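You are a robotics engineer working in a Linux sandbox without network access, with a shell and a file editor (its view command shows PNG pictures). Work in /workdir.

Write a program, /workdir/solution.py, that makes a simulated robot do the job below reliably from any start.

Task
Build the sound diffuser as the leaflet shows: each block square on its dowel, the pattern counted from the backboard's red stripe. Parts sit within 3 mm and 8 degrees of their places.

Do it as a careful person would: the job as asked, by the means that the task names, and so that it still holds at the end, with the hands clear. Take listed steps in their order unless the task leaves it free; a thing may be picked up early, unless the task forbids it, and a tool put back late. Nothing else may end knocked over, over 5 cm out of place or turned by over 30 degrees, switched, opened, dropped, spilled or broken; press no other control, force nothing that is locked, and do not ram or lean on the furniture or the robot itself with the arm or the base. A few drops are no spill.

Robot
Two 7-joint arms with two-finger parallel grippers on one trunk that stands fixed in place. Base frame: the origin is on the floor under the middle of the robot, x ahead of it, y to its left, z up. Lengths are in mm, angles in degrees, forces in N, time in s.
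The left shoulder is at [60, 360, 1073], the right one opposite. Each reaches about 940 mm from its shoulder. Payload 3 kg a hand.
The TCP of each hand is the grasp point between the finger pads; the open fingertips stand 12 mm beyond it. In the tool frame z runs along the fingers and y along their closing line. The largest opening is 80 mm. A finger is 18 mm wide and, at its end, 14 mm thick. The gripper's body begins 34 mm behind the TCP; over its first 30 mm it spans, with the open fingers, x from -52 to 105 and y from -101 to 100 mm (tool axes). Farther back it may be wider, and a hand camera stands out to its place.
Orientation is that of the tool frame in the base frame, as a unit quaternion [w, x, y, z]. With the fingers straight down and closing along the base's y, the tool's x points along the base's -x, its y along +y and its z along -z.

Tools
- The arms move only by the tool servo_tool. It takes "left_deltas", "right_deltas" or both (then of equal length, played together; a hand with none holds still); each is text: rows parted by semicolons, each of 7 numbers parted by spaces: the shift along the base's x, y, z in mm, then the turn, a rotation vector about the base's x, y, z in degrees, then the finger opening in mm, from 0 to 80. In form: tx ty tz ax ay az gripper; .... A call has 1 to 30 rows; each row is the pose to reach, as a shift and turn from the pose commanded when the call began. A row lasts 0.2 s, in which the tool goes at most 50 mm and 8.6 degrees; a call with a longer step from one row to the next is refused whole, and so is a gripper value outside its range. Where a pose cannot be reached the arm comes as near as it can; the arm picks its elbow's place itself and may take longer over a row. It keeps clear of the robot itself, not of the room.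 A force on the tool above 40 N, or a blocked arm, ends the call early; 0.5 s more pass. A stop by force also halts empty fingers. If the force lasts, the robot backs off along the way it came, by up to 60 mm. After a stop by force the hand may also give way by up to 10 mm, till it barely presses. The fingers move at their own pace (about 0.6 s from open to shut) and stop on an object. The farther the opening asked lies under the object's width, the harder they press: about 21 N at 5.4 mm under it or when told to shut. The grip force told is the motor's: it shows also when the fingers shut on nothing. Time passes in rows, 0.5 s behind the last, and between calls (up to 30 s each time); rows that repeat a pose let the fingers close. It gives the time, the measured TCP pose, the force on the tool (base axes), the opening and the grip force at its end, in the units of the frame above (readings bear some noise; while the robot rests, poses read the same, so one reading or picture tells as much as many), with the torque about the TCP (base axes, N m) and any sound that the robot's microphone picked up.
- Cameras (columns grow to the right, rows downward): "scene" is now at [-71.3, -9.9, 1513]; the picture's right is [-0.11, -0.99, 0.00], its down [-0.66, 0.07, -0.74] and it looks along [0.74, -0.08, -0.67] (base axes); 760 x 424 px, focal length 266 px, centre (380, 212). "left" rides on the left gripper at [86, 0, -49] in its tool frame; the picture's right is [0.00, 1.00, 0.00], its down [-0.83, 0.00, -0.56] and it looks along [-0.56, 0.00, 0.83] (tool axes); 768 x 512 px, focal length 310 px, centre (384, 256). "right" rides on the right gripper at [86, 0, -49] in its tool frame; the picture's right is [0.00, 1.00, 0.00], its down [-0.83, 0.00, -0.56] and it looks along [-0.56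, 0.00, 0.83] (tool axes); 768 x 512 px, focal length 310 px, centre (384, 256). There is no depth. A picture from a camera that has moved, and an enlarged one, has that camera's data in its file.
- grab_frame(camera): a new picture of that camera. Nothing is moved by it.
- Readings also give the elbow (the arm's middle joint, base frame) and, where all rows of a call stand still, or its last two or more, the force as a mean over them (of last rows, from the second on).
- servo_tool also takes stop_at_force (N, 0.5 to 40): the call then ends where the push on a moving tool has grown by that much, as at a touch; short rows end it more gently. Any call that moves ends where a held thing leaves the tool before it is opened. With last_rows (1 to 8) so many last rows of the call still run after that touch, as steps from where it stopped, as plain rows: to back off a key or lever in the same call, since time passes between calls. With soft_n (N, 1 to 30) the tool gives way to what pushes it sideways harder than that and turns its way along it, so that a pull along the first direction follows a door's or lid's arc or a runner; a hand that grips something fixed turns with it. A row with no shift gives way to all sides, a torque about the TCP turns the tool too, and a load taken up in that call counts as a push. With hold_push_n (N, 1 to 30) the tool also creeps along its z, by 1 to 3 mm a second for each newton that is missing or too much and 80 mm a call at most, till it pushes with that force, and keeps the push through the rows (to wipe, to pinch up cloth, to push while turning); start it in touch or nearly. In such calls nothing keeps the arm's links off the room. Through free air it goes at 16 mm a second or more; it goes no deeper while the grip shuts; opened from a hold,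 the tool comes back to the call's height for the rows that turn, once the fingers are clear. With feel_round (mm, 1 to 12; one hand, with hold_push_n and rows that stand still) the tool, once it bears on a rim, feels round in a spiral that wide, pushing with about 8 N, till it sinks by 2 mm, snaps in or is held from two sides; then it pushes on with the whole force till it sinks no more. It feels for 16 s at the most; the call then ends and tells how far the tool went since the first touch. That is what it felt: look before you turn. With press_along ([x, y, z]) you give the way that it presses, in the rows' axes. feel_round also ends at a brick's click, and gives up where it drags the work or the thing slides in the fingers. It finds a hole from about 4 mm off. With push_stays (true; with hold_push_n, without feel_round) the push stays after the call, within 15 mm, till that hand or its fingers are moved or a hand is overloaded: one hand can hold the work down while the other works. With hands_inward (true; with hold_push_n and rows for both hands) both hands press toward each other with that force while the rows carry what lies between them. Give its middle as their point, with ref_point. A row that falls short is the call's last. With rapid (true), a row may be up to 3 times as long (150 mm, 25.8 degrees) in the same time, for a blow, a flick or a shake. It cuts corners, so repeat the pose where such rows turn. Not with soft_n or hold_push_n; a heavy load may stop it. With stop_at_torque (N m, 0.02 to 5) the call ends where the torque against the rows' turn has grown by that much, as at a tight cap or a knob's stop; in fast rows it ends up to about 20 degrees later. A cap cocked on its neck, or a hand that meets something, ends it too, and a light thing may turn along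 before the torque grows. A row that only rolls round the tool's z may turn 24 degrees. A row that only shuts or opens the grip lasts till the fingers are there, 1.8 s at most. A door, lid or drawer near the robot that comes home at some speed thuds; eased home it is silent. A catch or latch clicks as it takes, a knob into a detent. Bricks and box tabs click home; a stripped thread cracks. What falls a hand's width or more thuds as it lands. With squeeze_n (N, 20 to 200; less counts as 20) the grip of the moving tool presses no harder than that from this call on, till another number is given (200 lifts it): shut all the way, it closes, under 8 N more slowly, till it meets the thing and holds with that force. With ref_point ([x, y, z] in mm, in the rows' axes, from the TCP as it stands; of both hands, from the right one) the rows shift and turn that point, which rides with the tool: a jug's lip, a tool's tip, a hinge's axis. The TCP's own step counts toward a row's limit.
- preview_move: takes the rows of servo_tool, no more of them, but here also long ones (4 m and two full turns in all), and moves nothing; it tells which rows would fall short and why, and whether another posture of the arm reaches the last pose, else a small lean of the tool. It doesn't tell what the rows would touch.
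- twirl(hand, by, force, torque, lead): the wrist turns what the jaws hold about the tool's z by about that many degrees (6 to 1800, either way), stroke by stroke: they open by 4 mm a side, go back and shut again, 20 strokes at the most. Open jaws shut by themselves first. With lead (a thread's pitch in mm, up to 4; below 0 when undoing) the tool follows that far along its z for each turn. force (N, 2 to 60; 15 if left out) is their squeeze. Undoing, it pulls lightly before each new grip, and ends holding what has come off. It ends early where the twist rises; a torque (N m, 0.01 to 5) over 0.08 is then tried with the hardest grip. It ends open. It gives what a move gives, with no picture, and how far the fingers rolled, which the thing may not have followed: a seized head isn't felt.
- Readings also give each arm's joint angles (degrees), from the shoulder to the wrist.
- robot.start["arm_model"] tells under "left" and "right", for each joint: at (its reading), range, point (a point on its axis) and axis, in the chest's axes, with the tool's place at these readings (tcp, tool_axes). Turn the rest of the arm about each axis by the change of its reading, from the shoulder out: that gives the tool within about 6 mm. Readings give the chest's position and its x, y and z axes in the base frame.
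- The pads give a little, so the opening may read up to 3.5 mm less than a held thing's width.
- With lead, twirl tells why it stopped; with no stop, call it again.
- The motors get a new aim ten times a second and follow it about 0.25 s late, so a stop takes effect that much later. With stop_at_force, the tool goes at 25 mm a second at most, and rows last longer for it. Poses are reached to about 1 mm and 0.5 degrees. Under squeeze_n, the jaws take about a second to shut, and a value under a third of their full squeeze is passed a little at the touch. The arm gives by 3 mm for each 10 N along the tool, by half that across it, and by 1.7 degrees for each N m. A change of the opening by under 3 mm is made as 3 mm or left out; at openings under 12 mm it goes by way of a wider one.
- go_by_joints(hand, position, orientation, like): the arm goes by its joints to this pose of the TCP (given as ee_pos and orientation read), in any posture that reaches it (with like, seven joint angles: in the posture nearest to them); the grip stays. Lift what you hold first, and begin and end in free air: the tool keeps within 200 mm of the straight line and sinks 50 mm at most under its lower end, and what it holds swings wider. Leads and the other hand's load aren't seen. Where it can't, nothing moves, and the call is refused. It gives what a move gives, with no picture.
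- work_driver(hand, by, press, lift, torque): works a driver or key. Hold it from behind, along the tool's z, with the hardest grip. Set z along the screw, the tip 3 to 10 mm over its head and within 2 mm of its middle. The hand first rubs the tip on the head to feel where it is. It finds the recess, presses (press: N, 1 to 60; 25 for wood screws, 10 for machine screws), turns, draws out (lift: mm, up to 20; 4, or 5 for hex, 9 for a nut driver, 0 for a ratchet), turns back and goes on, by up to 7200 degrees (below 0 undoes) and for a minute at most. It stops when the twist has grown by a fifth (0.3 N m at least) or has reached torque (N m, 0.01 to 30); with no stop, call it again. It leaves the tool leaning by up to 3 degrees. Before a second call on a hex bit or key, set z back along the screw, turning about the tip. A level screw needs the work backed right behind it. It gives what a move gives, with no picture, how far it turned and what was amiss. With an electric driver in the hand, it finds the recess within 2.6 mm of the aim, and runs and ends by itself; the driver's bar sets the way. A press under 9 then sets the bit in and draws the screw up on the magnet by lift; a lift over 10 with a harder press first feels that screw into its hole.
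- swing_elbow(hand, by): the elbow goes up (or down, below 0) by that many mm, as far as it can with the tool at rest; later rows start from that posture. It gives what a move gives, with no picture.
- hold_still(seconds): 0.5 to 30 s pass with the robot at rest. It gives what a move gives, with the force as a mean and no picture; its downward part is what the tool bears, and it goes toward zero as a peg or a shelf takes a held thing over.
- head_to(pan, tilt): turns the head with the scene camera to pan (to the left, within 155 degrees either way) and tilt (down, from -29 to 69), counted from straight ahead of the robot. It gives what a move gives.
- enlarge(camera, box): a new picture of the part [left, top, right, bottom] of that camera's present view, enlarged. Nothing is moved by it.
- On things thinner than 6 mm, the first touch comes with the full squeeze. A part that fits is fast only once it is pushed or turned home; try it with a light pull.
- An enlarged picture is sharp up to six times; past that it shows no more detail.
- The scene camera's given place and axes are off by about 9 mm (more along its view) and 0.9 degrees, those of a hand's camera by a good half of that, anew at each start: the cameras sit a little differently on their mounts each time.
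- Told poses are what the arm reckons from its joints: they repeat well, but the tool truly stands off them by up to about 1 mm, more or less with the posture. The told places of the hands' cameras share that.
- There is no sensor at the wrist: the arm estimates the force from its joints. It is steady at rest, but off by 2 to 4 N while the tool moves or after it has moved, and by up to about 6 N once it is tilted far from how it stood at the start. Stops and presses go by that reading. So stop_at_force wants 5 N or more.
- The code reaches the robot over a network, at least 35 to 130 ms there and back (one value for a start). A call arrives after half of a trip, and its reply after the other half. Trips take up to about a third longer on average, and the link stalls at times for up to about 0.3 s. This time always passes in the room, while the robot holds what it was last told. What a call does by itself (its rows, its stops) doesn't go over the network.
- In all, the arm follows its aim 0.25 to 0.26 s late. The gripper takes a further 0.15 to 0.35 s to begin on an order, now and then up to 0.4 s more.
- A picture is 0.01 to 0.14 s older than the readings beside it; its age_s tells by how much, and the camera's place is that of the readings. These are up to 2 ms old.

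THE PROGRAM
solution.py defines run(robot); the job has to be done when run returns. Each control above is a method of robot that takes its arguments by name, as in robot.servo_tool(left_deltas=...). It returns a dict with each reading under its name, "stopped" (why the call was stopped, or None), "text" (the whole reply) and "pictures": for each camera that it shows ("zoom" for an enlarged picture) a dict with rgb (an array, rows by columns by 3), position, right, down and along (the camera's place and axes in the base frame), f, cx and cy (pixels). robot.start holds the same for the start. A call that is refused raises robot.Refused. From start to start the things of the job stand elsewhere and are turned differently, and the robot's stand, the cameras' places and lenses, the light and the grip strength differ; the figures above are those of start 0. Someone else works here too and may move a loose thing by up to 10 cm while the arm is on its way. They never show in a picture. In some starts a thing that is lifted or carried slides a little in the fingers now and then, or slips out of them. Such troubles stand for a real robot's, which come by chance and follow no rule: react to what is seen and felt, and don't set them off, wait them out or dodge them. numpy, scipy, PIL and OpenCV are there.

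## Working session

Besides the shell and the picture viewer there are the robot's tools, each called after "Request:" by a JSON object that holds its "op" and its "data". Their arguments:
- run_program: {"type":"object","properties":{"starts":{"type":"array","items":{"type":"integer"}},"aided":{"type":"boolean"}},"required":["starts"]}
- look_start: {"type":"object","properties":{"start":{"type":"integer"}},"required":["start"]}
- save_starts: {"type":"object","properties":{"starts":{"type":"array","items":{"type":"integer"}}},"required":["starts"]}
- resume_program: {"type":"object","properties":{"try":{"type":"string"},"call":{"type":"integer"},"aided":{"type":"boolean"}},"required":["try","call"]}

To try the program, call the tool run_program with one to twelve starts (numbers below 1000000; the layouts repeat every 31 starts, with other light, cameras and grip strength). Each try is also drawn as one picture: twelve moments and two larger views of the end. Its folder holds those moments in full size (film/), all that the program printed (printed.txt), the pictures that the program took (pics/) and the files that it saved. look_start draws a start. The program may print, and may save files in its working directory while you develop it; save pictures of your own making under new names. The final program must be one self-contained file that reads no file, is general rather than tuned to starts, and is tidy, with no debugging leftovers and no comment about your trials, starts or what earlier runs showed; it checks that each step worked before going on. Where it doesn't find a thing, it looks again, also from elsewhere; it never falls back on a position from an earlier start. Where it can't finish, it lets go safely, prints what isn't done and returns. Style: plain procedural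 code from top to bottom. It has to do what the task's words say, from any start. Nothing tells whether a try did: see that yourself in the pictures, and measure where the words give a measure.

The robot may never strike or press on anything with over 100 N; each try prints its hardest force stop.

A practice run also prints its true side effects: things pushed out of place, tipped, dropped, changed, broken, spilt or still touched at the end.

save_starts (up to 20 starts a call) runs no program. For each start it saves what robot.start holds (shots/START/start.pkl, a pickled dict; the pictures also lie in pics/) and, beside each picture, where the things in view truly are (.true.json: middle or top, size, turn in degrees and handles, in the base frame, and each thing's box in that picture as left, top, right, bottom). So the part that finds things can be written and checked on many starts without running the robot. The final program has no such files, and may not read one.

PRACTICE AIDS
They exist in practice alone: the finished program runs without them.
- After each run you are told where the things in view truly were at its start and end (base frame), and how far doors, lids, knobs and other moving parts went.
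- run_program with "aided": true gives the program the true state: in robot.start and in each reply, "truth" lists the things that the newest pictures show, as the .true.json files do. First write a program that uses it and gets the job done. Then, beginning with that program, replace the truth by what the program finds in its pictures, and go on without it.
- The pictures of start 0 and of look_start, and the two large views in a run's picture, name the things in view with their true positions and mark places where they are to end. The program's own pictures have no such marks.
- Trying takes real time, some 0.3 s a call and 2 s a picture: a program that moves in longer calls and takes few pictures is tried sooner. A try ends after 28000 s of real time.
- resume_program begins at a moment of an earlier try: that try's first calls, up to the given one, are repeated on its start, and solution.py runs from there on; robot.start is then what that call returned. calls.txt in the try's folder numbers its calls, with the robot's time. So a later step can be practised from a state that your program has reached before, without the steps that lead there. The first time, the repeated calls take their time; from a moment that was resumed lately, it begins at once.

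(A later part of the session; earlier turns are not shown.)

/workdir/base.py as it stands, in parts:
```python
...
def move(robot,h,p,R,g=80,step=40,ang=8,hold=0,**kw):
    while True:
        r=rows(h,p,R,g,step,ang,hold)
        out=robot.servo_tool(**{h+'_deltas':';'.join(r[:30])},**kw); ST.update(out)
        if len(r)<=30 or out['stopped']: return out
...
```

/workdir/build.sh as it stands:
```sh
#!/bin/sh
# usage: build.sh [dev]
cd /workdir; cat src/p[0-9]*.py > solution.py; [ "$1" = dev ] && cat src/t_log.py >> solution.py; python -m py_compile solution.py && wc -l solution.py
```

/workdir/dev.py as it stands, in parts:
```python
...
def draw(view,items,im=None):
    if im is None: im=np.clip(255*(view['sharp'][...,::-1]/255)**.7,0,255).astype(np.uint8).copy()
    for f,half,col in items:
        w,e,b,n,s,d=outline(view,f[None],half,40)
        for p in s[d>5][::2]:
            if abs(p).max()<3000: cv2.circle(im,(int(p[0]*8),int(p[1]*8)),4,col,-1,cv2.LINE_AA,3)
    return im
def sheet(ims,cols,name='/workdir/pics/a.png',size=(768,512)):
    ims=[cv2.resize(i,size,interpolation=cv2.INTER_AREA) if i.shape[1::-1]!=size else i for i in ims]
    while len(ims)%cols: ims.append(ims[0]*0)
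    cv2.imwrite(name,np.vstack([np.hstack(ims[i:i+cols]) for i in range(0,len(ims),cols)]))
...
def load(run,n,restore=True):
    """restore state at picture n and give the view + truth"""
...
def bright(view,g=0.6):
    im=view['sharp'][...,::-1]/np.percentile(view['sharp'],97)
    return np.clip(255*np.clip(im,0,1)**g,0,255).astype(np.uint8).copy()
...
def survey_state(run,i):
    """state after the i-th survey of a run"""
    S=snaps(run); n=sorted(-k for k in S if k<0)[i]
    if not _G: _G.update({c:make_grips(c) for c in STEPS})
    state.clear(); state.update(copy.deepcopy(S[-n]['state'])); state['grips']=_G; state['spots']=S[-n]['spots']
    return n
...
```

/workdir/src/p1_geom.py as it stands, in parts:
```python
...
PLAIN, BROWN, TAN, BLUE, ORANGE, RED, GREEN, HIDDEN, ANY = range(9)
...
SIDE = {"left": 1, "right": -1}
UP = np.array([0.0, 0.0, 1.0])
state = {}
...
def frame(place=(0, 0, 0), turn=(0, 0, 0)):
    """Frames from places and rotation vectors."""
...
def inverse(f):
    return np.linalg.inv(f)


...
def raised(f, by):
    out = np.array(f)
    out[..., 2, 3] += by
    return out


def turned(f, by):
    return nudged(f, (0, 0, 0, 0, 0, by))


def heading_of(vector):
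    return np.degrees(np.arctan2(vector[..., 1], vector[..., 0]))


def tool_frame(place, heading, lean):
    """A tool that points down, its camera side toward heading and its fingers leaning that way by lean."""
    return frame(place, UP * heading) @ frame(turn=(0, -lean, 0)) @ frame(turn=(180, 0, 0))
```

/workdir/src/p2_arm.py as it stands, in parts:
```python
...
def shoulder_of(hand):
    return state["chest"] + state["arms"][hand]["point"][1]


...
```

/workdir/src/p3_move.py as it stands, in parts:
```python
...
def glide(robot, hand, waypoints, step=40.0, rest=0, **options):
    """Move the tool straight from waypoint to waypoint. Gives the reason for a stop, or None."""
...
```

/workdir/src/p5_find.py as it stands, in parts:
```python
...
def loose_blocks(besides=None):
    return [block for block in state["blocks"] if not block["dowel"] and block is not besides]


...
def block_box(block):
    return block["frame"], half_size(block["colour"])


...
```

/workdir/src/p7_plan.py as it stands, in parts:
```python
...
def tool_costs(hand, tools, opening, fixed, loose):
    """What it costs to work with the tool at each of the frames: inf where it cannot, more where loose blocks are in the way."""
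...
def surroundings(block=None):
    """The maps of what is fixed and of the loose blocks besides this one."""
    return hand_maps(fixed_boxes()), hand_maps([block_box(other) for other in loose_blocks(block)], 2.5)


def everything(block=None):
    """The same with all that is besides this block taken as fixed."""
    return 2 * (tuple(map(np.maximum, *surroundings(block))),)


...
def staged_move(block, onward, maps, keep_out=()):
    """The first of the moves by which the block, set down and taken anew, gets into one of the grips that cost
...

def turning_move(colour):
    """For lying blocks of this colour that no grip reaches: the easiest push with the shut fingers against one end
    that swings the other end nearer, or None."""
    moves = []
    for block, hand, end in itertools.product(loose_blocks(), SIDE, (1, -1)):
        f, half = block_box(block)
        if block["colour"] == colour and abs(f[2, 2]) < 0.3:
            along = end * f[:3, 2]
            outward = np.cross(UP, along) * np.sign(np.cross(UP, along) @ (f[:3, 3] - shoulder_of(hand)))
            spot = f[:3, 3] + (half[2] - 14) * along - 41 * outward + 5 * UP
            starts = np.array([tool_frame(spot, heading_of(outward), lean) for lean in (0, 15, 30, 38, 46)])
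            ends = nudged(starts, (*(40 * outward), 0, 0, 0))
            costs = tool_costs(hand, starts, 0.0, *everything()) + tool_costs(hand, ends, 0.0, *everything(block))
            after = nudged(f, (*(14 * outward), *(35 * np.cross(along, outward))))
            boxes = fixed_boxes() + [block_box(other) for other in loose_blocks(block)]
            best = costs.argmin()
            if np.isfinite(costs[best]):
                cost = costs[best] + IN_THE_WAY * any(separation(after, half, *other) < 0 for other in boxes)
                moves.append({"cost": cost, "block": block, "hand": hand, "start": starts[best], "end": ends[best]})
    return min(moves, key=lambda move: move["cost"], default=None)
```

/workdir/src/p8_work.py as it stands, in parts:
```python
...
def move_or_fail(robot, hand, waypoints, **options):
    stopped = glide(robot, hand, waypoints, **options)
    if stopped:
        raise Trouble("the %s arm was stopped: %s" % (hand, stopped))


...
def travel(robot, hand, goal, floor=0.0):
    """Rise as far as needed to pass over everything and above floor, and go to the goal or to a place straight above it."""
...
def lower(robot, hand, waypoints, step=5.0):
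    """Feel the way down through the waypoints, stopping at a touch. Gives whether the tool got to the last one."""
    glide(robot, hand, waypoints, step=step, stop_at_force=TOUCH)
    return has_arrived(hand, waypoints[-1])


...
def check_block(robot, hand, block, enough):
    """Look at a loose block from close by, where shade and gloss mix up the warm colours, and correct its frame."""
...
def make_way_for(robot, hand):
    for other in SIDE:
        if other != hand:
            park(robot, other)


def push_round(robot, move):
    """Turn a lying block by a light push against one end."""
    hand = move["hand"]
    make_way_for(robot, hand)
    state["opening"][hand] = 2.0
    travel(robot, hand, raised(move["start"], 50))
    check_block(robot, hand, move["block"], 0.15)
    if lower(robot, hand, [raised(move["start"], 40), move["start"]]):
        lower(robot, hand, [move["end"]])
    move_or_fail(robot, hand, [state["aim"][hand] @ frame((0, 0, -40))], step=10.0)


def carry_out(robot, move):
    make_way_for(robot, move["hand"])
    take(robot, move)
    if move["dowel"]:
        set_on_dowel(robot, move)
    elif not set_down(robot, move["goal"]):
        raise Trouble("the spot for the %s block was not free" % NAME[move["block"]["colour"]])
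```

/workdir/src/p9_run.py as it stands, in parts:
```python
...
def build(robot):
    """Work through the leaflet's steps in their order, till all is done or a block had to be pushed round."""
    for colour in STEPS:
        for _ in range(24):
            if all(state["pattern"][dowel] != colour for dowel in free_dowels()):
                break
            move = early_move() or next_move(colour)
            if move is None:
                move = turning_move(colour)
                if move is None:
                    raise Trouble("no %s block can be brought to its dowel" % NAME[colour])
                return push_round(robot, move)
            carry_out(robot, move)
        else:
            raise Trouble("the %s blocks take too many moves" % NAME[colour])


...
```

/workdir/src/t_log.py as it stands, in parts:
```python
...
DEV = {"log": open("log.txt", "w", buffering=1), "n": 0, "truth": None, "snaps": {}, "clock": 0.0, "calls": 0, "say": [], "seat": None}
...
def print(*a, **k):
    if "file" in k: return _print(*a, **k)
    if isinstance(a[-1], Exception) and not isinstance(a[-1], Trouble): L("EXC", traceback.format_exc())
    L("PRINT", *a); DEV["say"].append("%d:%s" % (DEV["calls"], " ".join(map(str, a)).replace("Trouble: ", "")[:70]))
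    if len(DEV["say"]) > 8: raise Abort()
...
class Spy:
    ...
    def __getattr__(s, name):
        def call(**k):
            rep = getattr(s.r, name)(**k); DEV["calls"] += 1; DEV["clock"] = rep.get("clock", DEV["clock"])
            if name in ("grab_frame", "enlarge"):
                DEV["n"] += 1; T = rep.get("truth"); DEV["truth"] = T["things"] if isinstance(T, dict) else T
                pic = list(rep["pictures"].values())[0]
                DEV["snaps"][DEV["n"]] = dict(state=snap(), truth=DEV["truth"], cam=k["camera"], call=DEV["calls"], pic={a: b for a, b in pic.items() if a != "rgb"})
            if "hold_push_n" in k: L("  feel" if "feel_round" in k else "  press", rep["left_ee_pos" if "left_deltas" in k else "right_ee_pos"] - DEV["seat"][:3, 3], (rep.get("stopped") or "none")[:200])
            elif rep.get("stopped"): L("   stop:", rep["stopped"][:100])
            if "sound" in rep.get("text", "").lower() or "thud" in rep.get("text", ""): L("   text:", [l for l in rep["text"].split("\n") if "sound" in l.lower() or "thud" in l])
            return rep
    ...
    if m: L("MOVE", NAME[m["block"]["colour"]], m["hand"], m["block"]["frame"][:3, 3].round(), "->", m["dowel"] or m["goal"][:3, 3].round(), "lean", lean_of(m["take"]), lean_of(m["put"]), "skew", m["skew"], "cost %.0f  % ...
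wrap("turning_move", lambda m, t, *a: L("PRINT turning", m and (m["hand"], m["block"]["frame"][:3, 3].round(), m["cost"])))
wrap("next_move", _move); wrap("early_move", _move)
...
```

```bash
cd /workdir && python - <<'EOF'
def sub(path, a, b):
    s=open(path).read(); assert s.count(a)==1, (path, a, s.count(a)); open(path,'w').write(s.replace(a,b))
s=open('src/p7_plan.py').read()
s=s[:s.index('def turning_move')]+'''def dragging_move(colour):
    """For lying blocks of this colour that no grip reaches: the easiest way to press the shut fingers on one end
    and swing it toward the arm, or None."""
    moves = []
    for block, hand, end in itertools.product(loose_blocks(), SIDE, (1, -1)):
        f, half = block_box(block)
        if block["colour"] == colour and abs(f[2, 2]) < 0.3:
            along, away = end * f[:3, 2], f[:3, 3] - shoulder_of(hand)
            spot, turn = f[:3, 3] + (half[2] - 16) * along + (half[0] + 5) * UP, 30 * np.sign(np.cross(away, along)[2])
            starts = np.array([tool_frame(spot, heading_of(away) - turn / 2, lean) @ frame((9, 0, -12)) for lean in range(0, 55, 9)])
            pivot = frame(spot - 90 * along)
            ends = turned(pivot, turn) @ inverse(pivot) @ starts
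            costs = tool_costs(hand, starts, 0.0, *everything()) + tool_costs(hand, ends, 0.0, *everything())
            best = costs.argmin()
            moves.append({"cost": costs[best], "block": block, "hand": hand, "start": starts[best], "end": ends[best]})
    return min((move for move in moves if np.isfinite(move["cost"])), key=lambda move: move["cost"], default=None)
'''
open('src/p7_plan.py','w').write(s)
s=open('src/p8_work.py').read()
a=s.index('def push_round('); b=s.index('def carry_out')
s=s[:a]+'''def drag(robot, move):
    """Press the shut fingers lightly on a lying block and draw it round."""
    hand = move["hand"]
    make_way_for(robot, hand)
    state["opening"][hand] = 2.0
    travel(robot, hand, raised(move["start"], 40))
    check_block(robot, hand, move["block"], 0.15)
    if lower(robot, hand, [raised(move["start"], 30), move["start"]]):
        glide(robot, hand, [raised(move["start"], -7)] * 5 + [raised(move["end"], -7)], step=3.0, hold_push_n=9, press_along=[0, 0, -1])
    move_or_fail(robot, hand, [raised(state["tool"][hand], 50)], step=10.0)


'''+s[b:]
open('src/p8_work.py','w').write(s)
sub('src/p9_run.py','turning_move(colour)','dragging_move(colour)')
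sub('src/p9_run.py','push_round(robot, move)','drag(robot, move)')
sub('src/p9_run.py','pushed round','dragged nearer')
sub('src/t_log.py','"turning_move"','"dragging_move"')
sub('src/t_log.py','if "hold_push_n" in k:','if "hold_push_n" in k and DEV["seat"] is not None:')
EOF
export OMP_NUM_THREADS=1 OPENBLAS_NUM_THREADS=1; cat > t_tmp.py <<'EOF'
from dev import *
survey_state('015_start119',-2)
m=dragging_move(ORANGE); print({k:v for k,v in m.items() if k!='block'})
survey_state('016_start149',1)
b=[b for b in loose_blocks() if b['frame'][1,3]<-480][0]; print(b['frame'])
m=staged_move(b,None,surroundings(b)); print({k:v for k,v in m.items() if k!='block'})
EOF
python t_tmp.py
```

```text
{'cost': np.float64(22.930921513810745), 'hand': 'right', 'start': array([[   0.7 ,   -0.17,    0.7 ,  929.55],
       [  -0.12,   -0.99,   -0.12, -239.87],
       [   0.71,    0.  ,   -0.71,  804.47],
       [   0.  ,    0.  ,    0.  ,    1.  ]]), 'end': array([[   0.66,    0.35,    0.66,  885.85],
       [   0.25,   -0.94,    0.25, -256.81],
       [   0.71,    0.  ,   -0.71,  804.47],
       [   0.  ,    0.  ,    0.  ,    1.  ]])}
[[   0.99    0.      0.11  900.27]
 [   0.11   -0.     -0.99 -499.92]
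 [  -0.      1.     -0.    775.6 ]
 [   0.      0.      0.      1.  ]]
{'cost': np.float64(102.5158049291664), 'hand': 'right', 'take': array([[   0.44,   -0.86,    0.25,  896.49],
       [  -0.75,   -0.51,   -0.43, -467.14],
       [   0.5 ,    0.  ,   -0.87,  782.6 ],
       [   0.  ,    0.  ,    0.  ,    1.  ]]), 'skew': np.int64(24), 'grip': array([[  0.  ,  -1.  ,  -0.  ,   0.  ],
       [  0.5 ,   0.  ,  -0.87,   7.  ],
       [  0.87,  -0.  ,   0.5 , -33.  ],
       [  0.  ,   0.  ,   0.  ,   1.  ]]), 'put': array([[  -0.43,   -0.87,   -0.25,  676.5 ],
       [  -0.75,    0.5 ,   -0.43, -546.14],
       [   0.5 ,    0.  ,   -0.87,  773.6 ],
       [   0.  ,    0.  ,    0.  ,    1.  ]]), 'goal': array([[   0.87,    0.  ,   -0.5 ,  660.  ],
       [  -0.5 ,    0.  ,   -0.87, -574.72],
       [  -0.  ,    1.  ,    0.  ,  766.6 ],
       [   0.  ,    0.  ,    0.  ,    1.  ]]), 'dowel': None}
```

```bash
cd /workdir && ./build.sh dev
```

```text
1658 solution.py
```

Request:
{"op": "run_program", "data": {"starts": [175,176,177,178,179,180,181,183,184,185,165,167], "aided": true}}

```text
start 175: the program ran to its end; ended at 1436 s after 724 calls; force stops 0; side effects: none; picture: runs/017_start175/film.png
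truly, at the start (base frame, mm): dowel backboard middle [743.0, -20.0, 756.0], turned -90.0 degrees; low block middle [808.0, 138.0, 755.0], turned -84.0 degrees; low block middle [704.0, 221.0, 764.0], turned -90.0 degrees; low block middle [594.0, -154.0, 755.0], turned -9.0 degrees; low block middle [704.0, -339.0, 764.0], turned -94.0 degrees; short block middle [789.0, 397.0, 767.0], turned -13.0 degrees; short block middle [704.0, 299.0, 776.0], turned -91.0 degrees; short block middle [718.0, -457.0, 767.0], turned -66.0 degrees; short block middle [704.0, -261.0, 776.0], turned -93.0 degrees; medium block middle [782.0, 299.0, 789.0], turned -86.0 degrees; medium block middle [912.0, 79.0, 780.0], turned -51.0 degrees; medium block middle [782.0, -261.0, 789.0], turned -86.0 degrees; medium block middle [917.0, -101.0, 780.0], turned 157.0 degrees; tall block middle [766.0, 236.0, 801.0], turned 81.0 degrees; tall block middle [604.0, 195.0, 801.0], turned 8.0 degrees; tall block middle [782.0, -339.0, 801.0], turned -85.0 degrees
truly, at the end (base frame, mm): dowel backboard middle [742.0, -21.0, 756.0], turned -90.0 degrees; low block middle [775.0, 48.0, 773.0], turned 0.0 degrees; low block middle [730.0, 2.0, 773.0], turned 0.0 degrees; low block middle [821.0, -89.0, 773.0], turned 90.0 degrees; low block middle [684.0, -43.0, 773.0], turned -91.0 degrees; short block middle [684.0, 48.0, 785.0], turned 0.0 degrees; short block middle [821.0, 2.0, 785.0], turned -90.0 degrees; short block middle [729.0, -89.0, 785.0], turned -180.0 degrees; short block middle [775.0, -43.0, 785.0], turned 0.0 degrees; medium block middle [775.0, 2.0, 798.0], turned 0.0 degrees; medium block middle [729.0, 48.0, 798.0], turned 0.0 degrees; medium block middle [821.0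, -44.0, 798.0], turned -89.0 degrees; medium block middle [684.0, -88.0, 798.0], turned 0.0 degrees; tall block middle [821.0, 48.0, 810.0], turned 180.0 degrees; tall block middle [729.0, -43.0, 810.0], turned 0.0 degrees; tall block middle [775.0, -89.0, 810.0], turned 0.0 degrees
1436s sim, 1291s real, 16 placed; 33:the medium block is not where it was | 186:the spot for the tall block was not free | 351:the left arm was stopped: stopped in row 4 (left hand): the held thing | 410:the right arm was stopped: stopped in row 5 (right hand): the held thi | 519:the medium block is not where it was | 601:the right arm was stopped: stopped in row 8 (right hand): the held thi | 724:The diffuser is built.

start 176: the program ran to its end; ended at 796 s after 445 calls; force stops 0; side effects: none; picture: runs/017_start176/film.png
truly, at the start (base frame, mm): dowel backboard middle [780.0, -42.0, 756.0], turned -92.0 degrees; low block middle [615.0, 158.0, 764.0], turned 8.0 degrees; low block middle [704.0, 171.0, 764.0], turned -90.0 degrees; low block middle [722.0, -485.0, 755.0], turned -52.0 degrees; low block middle [704.0, -389.0, 764.0], turned -94.0 degrees; short block middle [863.0, 158.0, 776.0], turned 0.0 degrees; short block middle [704.0, 249.0, 776.0], turned -91.0 degrees; short block middle [868.0, -316.0, 776.0], turned -44.0 degrees; short block middle [704.0, -311.0, 776.0], turned -93.0 degrees; medium block middle [782.0, 249.0, 789.0], turned -86.0 degrees; medium block middle [862.0, 350.0, 780.0], turned -4.0 degrees; medium block middle [782.0, -311.0, 789.0], turned -86.0 degrees; medium block middle [765.0, -199.0, 780.0], turned 123.0 degrees; tall block middle [774.0, 160.0, 801.0], turned 107.0 degrees; tall block middle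 [725.0, 380.0, 792.0], turned 148.0 degrees; tall block middle [782.0, -389.0, 801.0], turned -85.0 degrees
truly, at the end (base frame, mm): dowel backboard middle [781.0, -42.0, 756.0], turned -92.0 degrees; low block middle [817.0, 26.0, 773.0], turned -92.0 degrees; low block middle [770.0, -18.0, 773.0], turned 178.0 degrees; low block middle [857.0, -113.0, 773.0], turned -92.0 degrees; low block middle [722.0, -62.0, 773.0], turned -92.0 degrees; short block middle [766.0, -110.0, 785.0], turned -2.0 degrees; short block middle [725.0, 29.0, 785.0], turned 88.0 degrees; short block middle [861.0, -21.0, 785.0], turned -92.0 degrees; medium block middle [771.0, 27.0, 798.0], turned -2.0 degrees; medium block middle [721.0, -108.0, 798.0], turned -2.0 degrees; medium block middle [815.0, -20.0, 798.0], turned 88.0 degrees; medium block middle [859.0, -67.0, 798.0], turned 88.0 degrees; tall block middle [862.0, 24.0, 810.0], turned 178.0 degrees; tall block middle [768.0, -64.0, 810.0], turned 178.0 degrees; tall block middle [812.0, -111.0, 810.0], turned -93.0 degrees; tall block middle [724.0, -17.0, 810.0], turned 178.0 degrees
796s sim, 813s real, 16 placed; 445:The diffuser is built.

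start 177: the program ran to its end; ended at 946 s after 494 calls; force stops 0; side effects: none; picture: runs/017_start177/film.png
truly, at the start (base frame, mm): dowel backboard middle [748.0, 78.0, 756.0], turned -164.0 degrees; low block middle [944.0, 360.0, 755.0], turned 50.0 degrees; low block middle [704.0, 271.0, 764.0], turned -90.0 degrees; low block middle [630.0, -184.0, 764.0], turned 6.0 degrees; low block middle [704.0, -289.0, 764.0], turned -94.0 degrees; short block middle [617.0, 313.0, 776.0], turned -176.0 degrees; short block middle [704.0, 349.0, 776.0], turned -91.0 degrees; short block middle [737.0, -395.0, 767.0], turned 118.0 degrees; short block middle [704.0, -211.0, 776.0], turned -93.0 degrees; medium block middle [782.0, 349.0, 789.0], turned -86.0 degrees; medium block middle [923.0, 121.0, 780.0], turned 45.0 degrees; medium block middle [782.0, -211.0, 789.0], turned -86.0 degrees; medium block middle [835.0, -99.0, 780.0], turned -4.0 degrees; tall block middle [765.0, 287.0, 801.0], turned 103.0 degrees; tall block middle [778.0, 459.0, 792.0], turned -101.0 degrees; tall block middle [769.0, -310.0, 801.0], turned -11.0 degrees
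truly, at the end (base frame, mm): dowel backboard middle [748.0, 79.0, 756.0], turned -164.0 degrees; low block middle [710.0, 129.0, 773.0], turned 16.0 degrees; low block middle [767.0, 97.0, 773.0], turned -74.0 degrees; low block middle [823.0, 66.0, 773.0], turned 16.0 degrees; low block middle [703.0, -15.0, 773.0], turned 16.0 degrees; short block middle [798.0, 154.0, 785.0], turned -165.0 degrees; short block middle [679.0, 73.0, 785.0], turned -165.0 degrees; short block middle [735.0, 41.0, 785.0], turned -164.0 degrees; short block middle [791.0, 10.0, 785.0], turned -75.0 degrees; medium block middle [779.0, 53.0, 798.0], turned -75.0 degrees; medium block middle [810.0, 110.0, 798.0], turned 16.0 degrees; medium block middle [747.0, -2.0, 798.0], turned -74.0 degrees; medium block middle [666.0, 117.0, 798.0], turned 105.0 degrees; tall block middle [754.0, 141.0, 810.0], turned 106.0 degrees; tall block middle [835.0, 22.0, 810.0], turned -164.0 degrees; tall block middle [723.0, 85.0, 810.0], turned -74.0 degrees
946s sim, 900s real, 16 placed; 494:The diffuser is built.

start 178: the program ran to its end; ended at 1195 s after 642 calls; force stops 0; side effects: none; picture: runs/017_start178/film.png
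truly, at the start (base frame, mm): dowel backboard middle [785.0, 168.0, 756.0], turned 96.0 degrees; low block middle [602.0, 350.0, 764.0], turned 6.0 degrees; low block middle [706.0, 368.0, 764.0], turned -89.0 degrees; low block middle [604.0, 16.0, 755.0], turned 141.0 degrees; low block middle [704.0, -189.0, 764.0], turned -94.0 degrees; short block middle [596.0, 243.0, 767.0], turned -131.0 degrees; short block middle [705.0, 446.0, 776.0], turned -91.0 degrees; short block middle [687.0, -280.0, 767.0], turned -124.0 degrees; short block middle [704.0, -111.0, 776.0], turned -93.0 degrees; medium block middle [783.0, 447.0, 789.0], turned -86.0 degrees; medium block middle [629.0, 457.0, 789.0], turned -91.0 degrees; medium block middle [782.0, -111.0, 789.0], turned -86.0 degrees; medium block middle [632.0, -164.0, 789.0], turned -54.0 degrees; tall block middle [784.0, 369.0, 801.0], turned -90.0 degrees; tall block middle [829.0, 586.0, 792.0], turned -68.0 degrees; tall block middle [786.0, -214.0, 801.0], turned 75.0 degrees
truly, at the end (base frame, mm): dowel backboard middle [786.0, 169.0, 756.0], turned 96.0 degrees; low block middle [702.0, 229.0, 773.0], turned -175.0 degrees; low block middle [761.0, 98.0, 773.0], turned -84.0 degrees; short block middle [852.0, 107.0, 785.0], turned -84.0 degrees; short block middle [792.0, 239.0, 785.0], turned -174.0 degrees; short block middle [710.0, 138.0, 785.0], turned 6.0 degrees; short block middle [751.0, 188.0, 785.0], turned 6.0 degrees; medium block middle [806.0, 102.0, 798.0], turned 6.0 degrees; medium block middle [756.0, 143.0, 798.0], turned -174.0 degrees; medium block middle [837.0, 243.0, 798.0], turned 6.0 degrees; medium block middle [706.0, 184.0, 798.0], turned 6.0 degrees; tall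 block middle [847.0, 153.0, 810.0], turned -84.0 degrees; tall block middle [746.0, 234.0, 810.0], turned -174.0 degrees; tall block middle [797.0, 193.0, 810.0], turned 96.0 degrees; tall block middle [715.0, 93.0, 810.0], turned 96.0 degrees
1195s sim, 1106s real, 16 placed; 79:the left arm was stopped: stopped in row 7 (left hand): the held thing | 152:the right arm was stopped: stopped in row 4 (right hand): the held thi | 425:the left arm was stopped: stopped in row 3 (left hand): the held thing | 504:the left arm was stopped: stopped in row 8 (left hand): the held thing | 642:The diffuser is built.

start 179: the program ran to its end; ended at 960 s after 507 calls; force stops 0; side effects: none; picture: runs/017_start179/film.png
truly, at the start (base frame, mm): dowel backboard middle [759.0, 17.0, 756.0], turned -96.0 degrees; low block middle [839.0, 376.0, 755.0], turned 76.0 degrees; low block middle [704.0, 221.0, 764.0], turned -90.0 degrees; low block middle [788.0, -159.0, 755.0], turned -175.0 degrees; low block middle [697.0, -333.0, 764.0], turned -91.0 degrees; short block middle [567.0, 270.0, 772.0], turned -88.0 degrees; short block middle [704.0, 299.0, 776.0], turned -91.0 degrees; short block middle [883.0, -329.0, 776.0], turned -143.0 degrees; short block middle [644.0, -270.0, 776.0], turned 180.0 degrees; medium block middle [782.0, 299.0, 789.0], turned -86.0 degrees; medium block middle [944.0, 344.0, 780.0], turned 17.0 degrees; medium block middle [770.0, -250.0, 789.0], turned -83.0 degrees; medium block middle [742.0, -437.0, 780.0], turned 140.0 degrees; tall block middle [782.0, 221.0, 801.0], turned -91.0 degrees; tall block middle [935.0, 254.0, 792.0], turned -130.0 degrees; tall block middle [775.0, -328.0, 801.0], turned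 -82.0 degrees
truly, at the end (base frame, mm): dowel backboard middle [759.0, 13.0, 756.0], turned -97.0 degrees; low block middle [698.0, -2.0, 773.0], turned 83.0 degrees; low block middle [800.0, 77.0, 773.0], turned -97.0 degrees; low block middle [828.0, -65.0, 773.0], turned -97.0 degrees; low block middle [749.0, 37.0, 773.0], turned -7.0 degrees; short block middle [840.0, 25.0, 785.0], turned 82.0 degrees; short block middle [710.0, 89.0, 785.0], turned 172.0 degrees; short block middle [737.0, -53.0, 785.0], turned -97.0 degrees; short block middle [789.0, -14.0, 785.0], turned -98.0 degrees; medium block middle [795.0, 31.0, 798.0], turned -98.0 degrees; medium block middle [755.0, 83.0, 798.0], turned -7.0 degrees; medium block middle [834.0, -20.0, 798.0], turned -7.0 degrees; medium block middle [692.0, -47.0, 798.0], turned 82.0 degrees; tall block middle [704.0, 43.0, 810.0], turned -98.0 degrees; tall block middle [846.0, 71.0, 810.0], turned -97.0 degrees; tall block middle [782.0, -59.0, 810.0], turned -7.0 degrees
960s sim, 930s real, 16 placed; 146:the medium block is not where it was | 507:The diffuser is built.

start 180: the program ran to its end; ended at 1174 s after 611 calls; force stops 0; side effects: none; picture: runs/017_start180/film.png
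truly, at the start (base frame, mm): dowel backboard middle [769.0, -66.0, 756.0], turned -86.0 degrees; low block middle [676.0, 92.0, 755.0], turned -98.0 degrees; low block middle [704.0, 171.0, 764.0], turned -90.0 degrees; low block middle [823.0, -219.0, 755.0], turned -12.0 degrees; low block middle [713.0, -390.0, 764.0], turned 16.0 degrees; short block middle [855.0, 185.0, 776.0], turned 125.0 degrees; short block middle [704.0, 249.0, 776.0], turned -91.0 degrees; short block middle [599.0, -109.0, 767.0], turned -54.0 degrees; short block middle [681.0, -314.0, 776.0], turned -18.0 degrees; medium block middle [775.0, 261.0, 789.0], turned 24.0 degrees; medium block middle [614.0, 349.0, 762.0], turned -173.0 degrees; medium block middle [782.0, -311.0, 789.0], turned -86.0 degrees; medium block middle [904.0, -493.0, 775.0], turned -167.0 degrees; tall block middle [782.0, 171.0, 801.0], turned -91.0 degrees; tall block middle [829.0, 343.0, 762.0], turned -60.0 degrees; tall block middle [782.0, -389.0, 801.0], turned -85.0 degrees
truly, at the end (base frame, mm): dowel backboard middle [769.0, -65.0, 756.0], turned -87.0 degrees; low block middle [851.0, -128.0, 773.0], turned -176.0 degrees; low block middle [755.0, -43.0, 773.0], turned -87.0 degrees; low block middle [712.0, -91.0, 773.0], turned -176.0 degrees; low block middle [797.0, 5.0, 773.0], turned -87.0 degrees; short block middle [706.0, 0.0, 785.0], turned 93.0 degrees; short block middle [760.0, -134.0, 785.0], turned -177.0 degrees; short block middle [846.0, -37.0, 785.0], turned 4.0 degrees; short block middle [803.0, -86.0, 785.0], turned 4.0 degrees; medium block middle [800.0, -41.0, 798.0], turned -86.0 degrees; medium block middle [714.0, -137.0, 798.0], turned -87.0 degrees; medium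 block middle [848.0, -83.0, 798.0], turned -87.0 degrees; medium block middle [752.0, 2.0, 798.0], turned 4.0 degrees; tall block middle [843.0, 8.0, 810.0], turned -177.0 degrees; tall block middle [709.0, -46.0, 810.0], turned -86.0 degrees; tall block middle [806.0, -132.0, 810.0], turned -87.0 degrees
1174s sim, 1092s real, 16 placed; 224:the short block is not where it was | 611:The diffuser is built.

start 181: the program ran to its end; ended at 1151 s after 615 calls; force stops 0; side effects: none; picture: runs/017_start181/film.png
truly, at the start (base frame, mm): dowel backboard middle [764.0, 32.0, 756.0], turned 1.0 degrees; low block middle [580.0, 327.0, 762.0], turned 180.0 degrees; low block middle [703.0, 266.0, 764.0], turned -87.0 degrees; low block middle [651.0, -439.0, 755.0], turned -88.0 degrees; low block middle [716.0, -285.0, 764.0], turned -23.0 degrees; short block middle [606.0, -7.0, 767.0], turned -153.0 degrees; short block middle [699.0, 344.0, 776.0], turned -88.0 degrees; short block middle [599.0, -126.0, 767.0], turned -94.0 degrees; short block middle [704.0, -211.0, 776.0], turned -93.0 degrees; medium block middle [777.0, 348.0, 789.0], turned -83.0 degrees; medium block middle [610.0, 155.0, 780.0], turned 115.0 degrees; medium block middle [782.0, -211.0, 789.0], turned -86.0 degrees; medium block middle [764.0, -135.0, 780.0], turned -56.0 degrees; tall block middle [781.0, 270.0, 801.0], turned -88.0 degrees; tall block middle [918.0, 391.0, 792.0], turned -109.0 degrees; tall block middle [782.0, -289.0, 801.0], turned -85.0 degrees
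truly, at the end (base frame, mm): dowel backboard middle [764.0, 32.0, 756.0], turned 1.0 degrees; low block middle [832.0, 112.0, 773.0], turned 1.0 degrees; low block middle [695.0, 65.0, 773.0], turned -179.0 degrees; low block middle [788.0, -25.0, 773.0], turned 91.0 degrees; low block middle [742.0, 20.0, 773.0], turned -89.0 degrees; short block middle [740.0, 111.0, 785.0], turned -179.0 degrees; short block middle [786.0, 66.0, 785.0], turned -90.0 degrees; short block middle [833.0, 21.0, 785.0], turned -89.0 degrees; short block middle [697.0, -27.0, 785.0], turned 1.0 degrees; medium block middle [741.0, 65.0, 798.0], turned -89.0 degrees; medium block middle [786.0, 111.0, 798.0], turned 91.0 degrees; medium block middle [834.0, -24.0, 798.0], turned 1.0 degrees; medium block middle [696.0, 19.0, 798.0], turned 1.0 degrees; tall block middle [832.0, 66.0, 810.0], turned 1.0 degrees; tall block middle [695.0, 110.0, 810.0], turned -179.0 degrees; tall block middle [787.0, 20.0, 810.0], turned -89.0 degrees
1151s sim, 1021s real, 15 placed; 79:the low block is not where it was | 436:no tall block can be brought to its dowel | 465:no tall block can be brought to its dowel | 495:no tall block can be brought to its dowel | 525:no tall block can be brought to its dowel | 555:no tall block can be brought to its dowel | 585:no tall block can be brought to its dowel | 615:no tall block can be brought to its dowel | 615:Not done: these dowels (row from the stripe, column) have no block: [( | ABORT

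start 183: the program ran to its end; ended at 884 s after 487 calls; force stops 0; side effects: none; picture: runs/017_start183/film.png
truly, at the start (base frame, mm): dowel backboard middle [758.0, 48.0, 756.0], turned -86.0 degrees; low block middle [633.0, 194.0, 755.0], turned -89.0 degrees; low block middle [714.0, 264.0, 764.0], turned 147.0 degrees; low block middle [595.0, -114.0, 755.0], turned 62.0 degrees; low block middle [704.0, -289.0, 764.0], turned -94.0 degrees; short block middle [733.0, 195.0, 767.0], turned -2.0 degrees; short block middle [704.0, 349.0, 776.0], turned -91.0 degrees; short block middle [771.0, -107.0, 767.0], turned -39.0 degrees; short block middle [686.0, -194.0, 776.0], turned -170.0 degrees; medium block middle [785.0, 357.0, 789.0], turned -26.0 degrees; medium block middle [889.0, 348.0, 789.0], turned -21.0 degrees; medium block middle [782.0, -211.0, 789.0], turned -86.0 degrees; medium block middle [944.0, -226.0, 780.0], turned 12.0 degrees; tall block middle [782.0, 271.0, 801.0], turned -91.0 degrees; tall block middle [929.0, 85.0, 792.0], turned 70.0 degrees; tall block middle [776.0, -278.0, 801.0], turned 167.0 degrees
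truly, at the end (base frame, mm): dowel backboard middle [756.0, 44.0, 756.0], turned -87.0 degrees; low block middle [784.0, 114.0, 773.0], turned -87.0 degrees; low block middle [741.0, 67.0, 773.0], turned 3.0 degrees; low block middle [838.0, -20.0, 773.0], turned 94.0 degrees; low block middle [698.0, 18.0, 773.0], turned -87.0 degrees; short block middle [833.0, 71.0, 785.0], turned -87.0 degrees; short block middle [694.0, 110.0, 785.0], turned -87.0 degrees; short block middle [746.0, -25.0, 785.0], turned 3.0 degrees; short block middle [790.0, 23.0, 785.0], turned -177.0 degrees; medium block middle [835.0, 26.0, 798.0], turned 3.0 degrees; medium block middle [787.0, 69.0, 798.0], turned -87.0 degrees; medium block middle [701.0, -27.0, 798.0], turned -177.0 degrees; medium block middle [740.0, 112.0, 798.0], turned 4.0 degrees; tall block middle [744.0, 21.0, 810.0], turned -87.0 degrees; tall block middle [830.0, 117.0, 810.0], turned 94.0 degrees; tall block middle [696.0, 64.0, 810.0], turned -177.0 degrees
884s sim, 916s real, 16 placed; 72:the low block is not where it was | 487:The diffuser is built.

start 184: the program ran to its end; ended at 964 s after 497 calls; force stops 0; side effects: none; picture: runs/017_start184/film.png
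truly, at the start (base frame, mm): dowel backboard middle [769.0, 58.0, 756.0], turned 7.0 degrees; low block middle [897.0, 369.0, 763.0], turned 37.0 degrees; low block middle [704.0, 271.0, 764.0], turned -90.0 degrees; low block middle [587.0, -305.0, 763.0], turned 132.0 degrees; low block middle [704.0, -289.0, 764.0], turned -94.0 degrees; short block middle [608.0, 113.0, 767.0], turned 151.0 degrees; short block middle [704.0, 349.0, 776.0], turned -91.0 degrees; short block middle [682.0, -107.0, 767.0], turned 164.0 degrees; short block middle [684.0, -226.0, 776.0], turned 16.0 degrees; medium block middle [782.0, 349.0, 789.0], turned -86.0 degrees; medium block middle [922.0, 298.0, 780.0], turned -70.0 degrees; medium block middle [782.0, -211.0, 789.0], turned -86.0 degrees; medium block middle [782.0, -113.0, 780.0], turned -148.0 degrees; tall block middle [782.0, 271.0, 801.0], turned -91.0 degrees; tall block middle [922.0, 156.0, 792.0], turned -177.0 degrees; tall block middle [782.0, -289.0, 801.0], turned -85.0 degrees
truly, at the end (base frame, mm): dowel backboard middle [769.0, 58.0, 756.0], turned 6.0 degrees; low block middle [828.0, 143.0, 773.0], turned -174.0 degrees; low block middle [798.0, 2.0, 773.0], turned 96.0 degrees; low block middle [697.0, 83.0, 773.0], turned -84.0 degrees; short block middle [838.0, 52.0, 785.0], turned 96.0 degrees; short block middle [707.0, -8.0, 785.0], turned -174.0 degrees; short block middle [788.0, 93.0, 785.0], turned 96.0 degrees; short block middle [737.0, 133.0, 785.0], turned 6.0 degrees; medium block middle [743.0, 88.0, 798.0], turned -84.0 degrees; medium block middle [783.0, 138.0, 798.0], turned 6.0 degrees; medium block middle [843.0, 8.0, 798.0], turned 6.0 degrees; medium block middle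 [702.0, 37.0, 798.0], turned -84.0 degrees; tall block middle [833.0, 98.0, 810.0], turned 6.0 degrees; tall block middle [692.0, 128.0, 810.0], turned -84.0 degrees; tall block middle [753.0, -3.0, 810.0], turned -84.0 degrees; tall block middle [792.0, 48.0, 810.0], turned -84.0 degrees
964s sim, 978s real, 16 placed; 497:The diffuser is built.

start 185: the program ran to its end; ended at 1400 s after 742 calls; force stops 0; side effects: none; picture: runs/017_start185/film.png
truly, at the start (base frame, mm): dowel backboard middle [743.0, -15.0, 756.0], turned -82.0 degrees; low block middle [855.0, 311.0, 764.0], turned 110.0 degrees; low block middle [704.0, 271.0, 764.0], turned -90.0 degrees; low block middle [619.0, -407.0, 755.0], turned 79.0 degrees; low block middle [703.0, -282.0, 764.0], turned -95.0 degrees; short block middle [945.0, 363.0, 767.0], turned -134.0 degrees; short block middle [704.0, 349.0, 776.0], turned -91.0 degrees; short block middle [568.0, -210.0, 772.0], turned -7.0 degrees; short block middle [701.0, -216.0, 776.0], turned 167.0 degrees; medium block middle [760.0, 432.0, 762.0], turned -65.0 degrees; medium block middle [842.0, 155.0, 780.0], turned 4.0 degrees; medium block middle [782.0, -204.0, 789.0], turned -86.0 degrees; medium block middle [907.0, -90.0, 780.0], turned 87.0 degrees; tall block middle [782.0, 271.0, 801.0], turned -91.0 degrees; tall block middle [637.0, 149.0, 792.0], turned -88.0 degrees; tall block middle [781.0, -282.0, 801.0], turned -85.0 degrees
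truly, at the end (base frame, mm): dowel backboard middle [743.0, -14.0, 756.0], turned -82.0 degrees; low block middle [688.0, -45.0, 773.0], turned 8.0 degrees; low block middle [766.0, 58.0, 773.0], turned -172.0 degrees; low block middle [830.0, -71.0, 773.0], turned 98.0 degrees; low block middle [727.0, 6.0, 773.0], turned -82.0 degrees; short block middle [817.0, 19.0, 785.0], turned -83.0 degrees; short block middle [675.0, 45.0, 785.0], turned -82.0 degrees; short block middle [739.0, -84.0, 785.0], turned 98.0 degrees; short block middle [779.0, -33.0, 785.0], turned 97.0 degrees; medium block middle [694.0, -90.0, 798.0], turned 97.0 degrees; medium block middle [772.0, 13.0, 798.0], turned -83.0 degrees; medium block middle [824.0, -26.0, 798.0], turned 98.0 degrees; medium block middle [720.0, 52.0, 798.0], turned 98.0 degrees; tall block middle [751.0, 114.0, 762.0], turned -175.0 degrees; tall block middle [811.0, 64.0, 810.0], turned -172.0 degrees; tall block middle [785.0, -78.0, 810.0], turned -172.0 degrees
1400s sim, 1294s real, 15 placed; 396:the medium block has its hole at the other end | 472:the left arm was stopped: stopped in row 18 (left hand): the held thin | 562:no tall block can be brought to its dowel | 592:no tall block can be brought to its dowel | 622:no tall block can be brought to its dowel | 652:no tall block can be brought to its dowel | 682:no tall block can be brought to its dowel | 712:no tall block can be brought to its dowel | 742:no tall block can be brought to its dowel | ABORT

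start 165: the program ran to its end; ended at 909 s after 481 calls; force stops 0; side effects: none; picture: runs/017_start165/film.png
truly, at the start (base frame, mm): dowel backboard middle [779.0, 57.0, 756.0], turned -97.0 degrees; low block middle [606.0, 293.0, 764.0], turned 42.0 degrees; low block middle [704.0, 271.0, 764.0], turned -90.0 degrees; low block middle [725.0, -388.0, 755.0], turned 136.0 degrees; low block middle [704.0, -289.0, 764.0], turned -94.0 degrees; short block middle [598.0, 148.0, 767.0], turned -153.0 degrees; short block middle [700.0, 362.0, 776.0], turned -118.0 degrees; short block middle [807.0, -130.0, 767.0], turned -18.0 degrees; short block middle [704.0, -211.0, 776.0], turned -93.0 degrees; medium block middle [779.0, 436.0, 762.0], turned 81.0 degrees; medium block middle [950.0, 303.0, 780.0], turned -72.0 degrees; medium block middle [782.0, -211.0, 789.0], turned -86.0 degrees; medium block middle [697.0, -98.0, 780.0], turned -91.0 degrees; tall block middle [782.0, 271.0, 801.0], turned -91.0 degrees; tall block middle [938.0, 465.0, 792.0], turned -58.0 degrees; tall block middle [782.0, -289.0, 801.0], turned -85.0 degrees
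truly, at the end (base frame, mm): dowel backboard middle [778.0, 56.0, 756.0], turned -97.0 degrees; low block middle [847.0, -22.0, 773.0], turned -7.0 degrees; low block middle [819.0, 119.0, 773.0], turned 173.0 degrees; low block middle [718.0, 40.0, 773.0], turned -97.0 degrees; short block middle [859.0, 68.0, 785.0], turned 83.0 degrees; short block middle [808.0, 29.0, 785.0], turned -97.0 degrees; short block middle [729.0, 131.0, 785.0], turned -8.0 degrees; short block middle [756.0, -11.0, 785.0], turned -7.0 degrees; medium block middle [774.0, 125.0, 798.0], turned 173.0 degrees; medium block middle [712.0, -5.0, 798.0], turned -97.0 degrees; medium block middle [814.0, 74.0, 798.0], turned -7.0 degrees; medium block middle [853.0, 23.0, 798.0], turned -7.0 degrees; tall block middle [865.0, 113.0, 810.0], turned -98.0 degrees; tall block middle [723.0, 86.0, 810.0], turned 172.0 degrees; tall block middle [802.0, -17.0, 810.0], turned -7.0 degrees; tall block middle [763.0, 35.0, 810.0], turned 83.0 degrees
909s sim, 898s real, 16 placed; 481:The diffuser is built.

start 167: the program ran to its end; ended at 797 s after 431 calls; force stops 0; side effects: none; picture: runs/017_start167/film.png
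truly, at the start (base frame, mm): dowel backboard middle [790.0, 24.0, 756.0], turned -85.0 degrees; low block middle [593.0, 137.0, 755.0], turned 156.0 degrees; low block middle [696.0, 217.0, 764.0], turned -93.0 degrees; low block middle [574.0, -278.0, 761.0], turned -136.0 degrees; low block middle [704.0, -364.0, 764.0], turned 15.0 degrees; short block middle [627.0, 295.0, 776.0], turned 116.0 degrees; short block middle [700.0, 295.0, 776.0], turned -95.0 degrees; short block middle [733.0, -498.0, 767.0], turned 140.0 degrees; short block middle [648.0, -243.0, 776.0], turned 175.0 degrees; medium block middle [778.0, 290.0, 789.0], turned -90.0 degrees; medium block middle [801.0, 405.0, 780.0], turned 105.0 degrees; medium block middle [782.0, -261.0, 789.0], turned -86.0 degrees; medium block middle [860.0, -425.0, 775.0], turned 89.0 degrees; tall block middle [774.0, 212.0, 801.0], turned -94.0 degrees; tall block middle [729.0, 509.0, 792.0], turned 116.0 degrees; tall block middle [786.0, -330.0, 801.0], turned 63.0 degrees
truly, at the end (base frame, mm): dowel backboard middle [790.0, 24.0, 756.0], turned -85.0 degrees; low block middle [874.0, -37.0, 773.0], turned -175.0 degrees; low block middle [734.0, -3.0, 773.0], turned -175.0 degrees; low block middle [817.0, 94.0, 773.0], turned -175.0 degrees; low block middle [775.0, 45.0, 773.0], turned 5.0 degrees; short block middle [867.0, 53.0, 785.0], turned 5.0 degrees; short block middle [726.0, 87.0, 785.0], turned -175.0 degrees; short block middle [783.0, -46.0, 785.0], turned 95.0 degrees; medium block middle [772.0, 91.0, 798.0], turned 5.0 degrees; medium block middle [821.0, 49.0, 798.0], turned 5.0 degrees; medium block middle [738.0, -49.0, 798.0], turned -175.0 degrees; medium block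 middle [870.0, 8.0, 798.0], turned -176.0 degrees; tall block middle [730.0, 41.0, 810.0], turned -85.0 degrees; tall block middle [863.0, 98.0, 810.0], turned 5.0 degrees; tall block middle [780.0, 0.0, 810.0], turned 5.0 degrees; tall block middle [829.0, -42.0, 810.0], turned 5.0 degrees
797s sim, 782s real, 16 placed; 431:The diffuser is built.
```

```bash
cd /workdir; python summ.py 017 | sed -E 's/ P\([^)]*\) F\([^)]*,-?[0-4]\)//g; s/the (left|right) arm was stopped: stopped in (row [0-9]+) \([a-z ]*\): the held t[a-z]*/SLIP \2/' | grep -v ':$' | cut -c1-230; export OMP_NUM_THREADS=1 OPENBLAS_NUM_THREADS=1; cat > t_tmp.py <<'EOF'
from dev import *
ims=[]
for r in ('181','185'):
    n=survey_state('017_start'+r,-1); print([(b['frame'],b['sure']) for b in loose_blocks()])
    B=copy.deepcopy(loose_blocks())
    for k in ((n-12,n-8,n-7) if r=='185' else (n-11,n-4,n)):
        v,T=load('017_start'+r,k)
        ims.append(draw(v,[(*block_box(b),(0,255,0)) for b in B],bright(v)))
sheet(ims,3,size=(600,400))
EOF
python t_tmp.py
```

```text
== 017_start165 21 moves 2 presses
== 017_start167 18 moves 4 presses
  30 med r (859,-427)>[ 660 -549 783 ] 31/37 sk-24 z0.4>1.0: h18(0.93 -7,4,-4° e1)
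  90 low r (703,-365)>(1, 1) 30/29: P(-0.5,0.2,6)
== 017_start175 26 moves 4 presses
  30 med r (916,-101)>[ 660 -592 786 ] 37/37 sk24: e16(0.00) !33 the medium block is not where it was
  174 tal r (781,-340)>[ 660 -592 799 ] 0/0: L186(1,0,14) !186 the spot for the tall block was not free [survey 16/3]
  341 med l (781,299)>(2, 1) 7/7: !351 SLIP row 4 [survey 16/9]
  399 med r (894,-182)>(1, 0) 30/29: !410 SLIP row 5 [survey 16/10]
  440 med l (912,79)>(1, 0) 52/52: !462 turning ('right', array([ 808., -159.,  764.]), np.float64(6.841337701 [survey 16/11]
  517 med r (661,-272)>(0, 3) 45/44 z-0.0>1.0: !519 the medium block is not where it was [survey 16/11]
  549 med r (659,-273)>(0, 3) 45/44 z-0.0>1.0: h185(0.68 -22,17,-13° e4) h186(0.83 -1,2,6° e3)
  591 tal r (659,-514)>(2, 3) 0/0: !601 SLIP row 8 [survey 16/13]
== 017_start176 19 moves 5 presses
== 017_start177 22 moves 7 presses
== 017_start178 26 moves 5 presses
  71 sho l (705,446)>[724 603 771 ] 0/0: !79 SLIP row 7 [survey 16/2]
  144 med r (633,-165)>[660 11 783 ] 0/0: !152 SLIP row 4 [survey 16/3]
  199 low r (704,-190)>[628 156 758 ] 22/22 sk24: h73(0.79 -9,4,-0° e1)
  256 sho l (701,587)>(1, 3) 7/7: P(-0.1,-1.1,6)
  377 med r (782,-112)>[660 12 783 ] 7/7: h116(0.93 -3,19,-0° e1)
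  418 tal l (784,369)>(0, 1) 14/15: !425 SLIP row 3 [survey 16/12]
  496 tal l (788,-11)>(1, 2) 15/15: SOUND504 !504 SLIP row 8 [survey 16/14]
== 017_start179 22 moves 4 presses
  140 med l (782,298)>[644 404 784 ] 7/7: e40(0.15) e41(0.00) !146 the medium block is not where it was [survey 16/3]
== 017_start180 28 moves 5 presses
  62 med r (903,-493)>[ 660 -510 766 ] 37/37 sk24 z0.0>0.0: h24(0.88 7,5,0° e0)
  218 sho l (661,450)>(1, 3) 37/37: e59(0.01) !224 the short block is not where it was [survey 16/6]
== 017_start181 17 moves 6 presses
  72 low r (716,-284)>(1, 1) 45/45: e27(0.01) !79 the low block is not where it was [survey 16/2]
  190 sho l (692,422)>(2, 2) 7/7: P(-0.1,-0.3,6)
  377 tal l (917,392)>(3, 0) 30/29: !398 turning ('right', array([ 934., -275.,  762.]), np.float64(22.78968199 [survey 16/15] !436 turning None !436 no tall block can be brought to its dowel [survey 16/15] !465 turning None !465 
== 017_start183 21 moves 4 presses
  68 low l (634,194)>(2, 0) 0/0: e24(0.02) !72 the low block is not where it was [survey 16/1]
== 017_start184 22 moves 6 presses
  55 tal l (781,270)>[724 542 798 ] 0/0: h23(0.88 -1,17,0° e1)
  71 low l (704,270)>(3, 3) 7/7: P(0.0,-0.1,5)
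  161 low l (897,369)>[628 -18 760 ] 32/45: h45(0.88 1,1,5° e2)
== 017_start185 26 moves 4 presses
  30 sho l (945,363)>[660 501 773 ] 37/37 sk24: h18(0.88 6,4,1° e2)
  101 low l (705,271)>(2, 0) 7/7: h32(0.85 2,17,0° e1)
  392 med r (660,-283)>(0, 3) 0/0: !396 the medium block has its hole at the other end [survey 16/11]
  462 tal l (692,518)>(3, 0) 14/15: SOUND472 !472 SLIP row 18 [survey 16/12]
  542 tal r (739,-444)>(1, 2) 0/0: !562 turning None !562 no tall block can be brought to its dowel [survey 16/15] !592 turning None !592 no tall block can be brought to its dowel [survey 16/15] !622 turning None !622 no tall bloc
[(array([[   0.25,    0.97,   -0.04,  908.01],
       [  -0.  ,    0.04,    1.  , -284.02],
       [   0.97,   -0.25,    0.01,  768.25],
       [   0.  ,    0.  ,    0.  ,    1.  ]]), np.float64(10.782431423475321))]
[(array([[ -0.09,  -0.  ,  -1.  , 751.29],
       [  1.  ,   0.  ,  -0.09, 114.19],
       [  0.  ,  -1.  ,   0.  , 763.01],
       [  0.  ,   0.  ,   0.  ,   1.  ]]), np.float64(12.607684355401659))]
```

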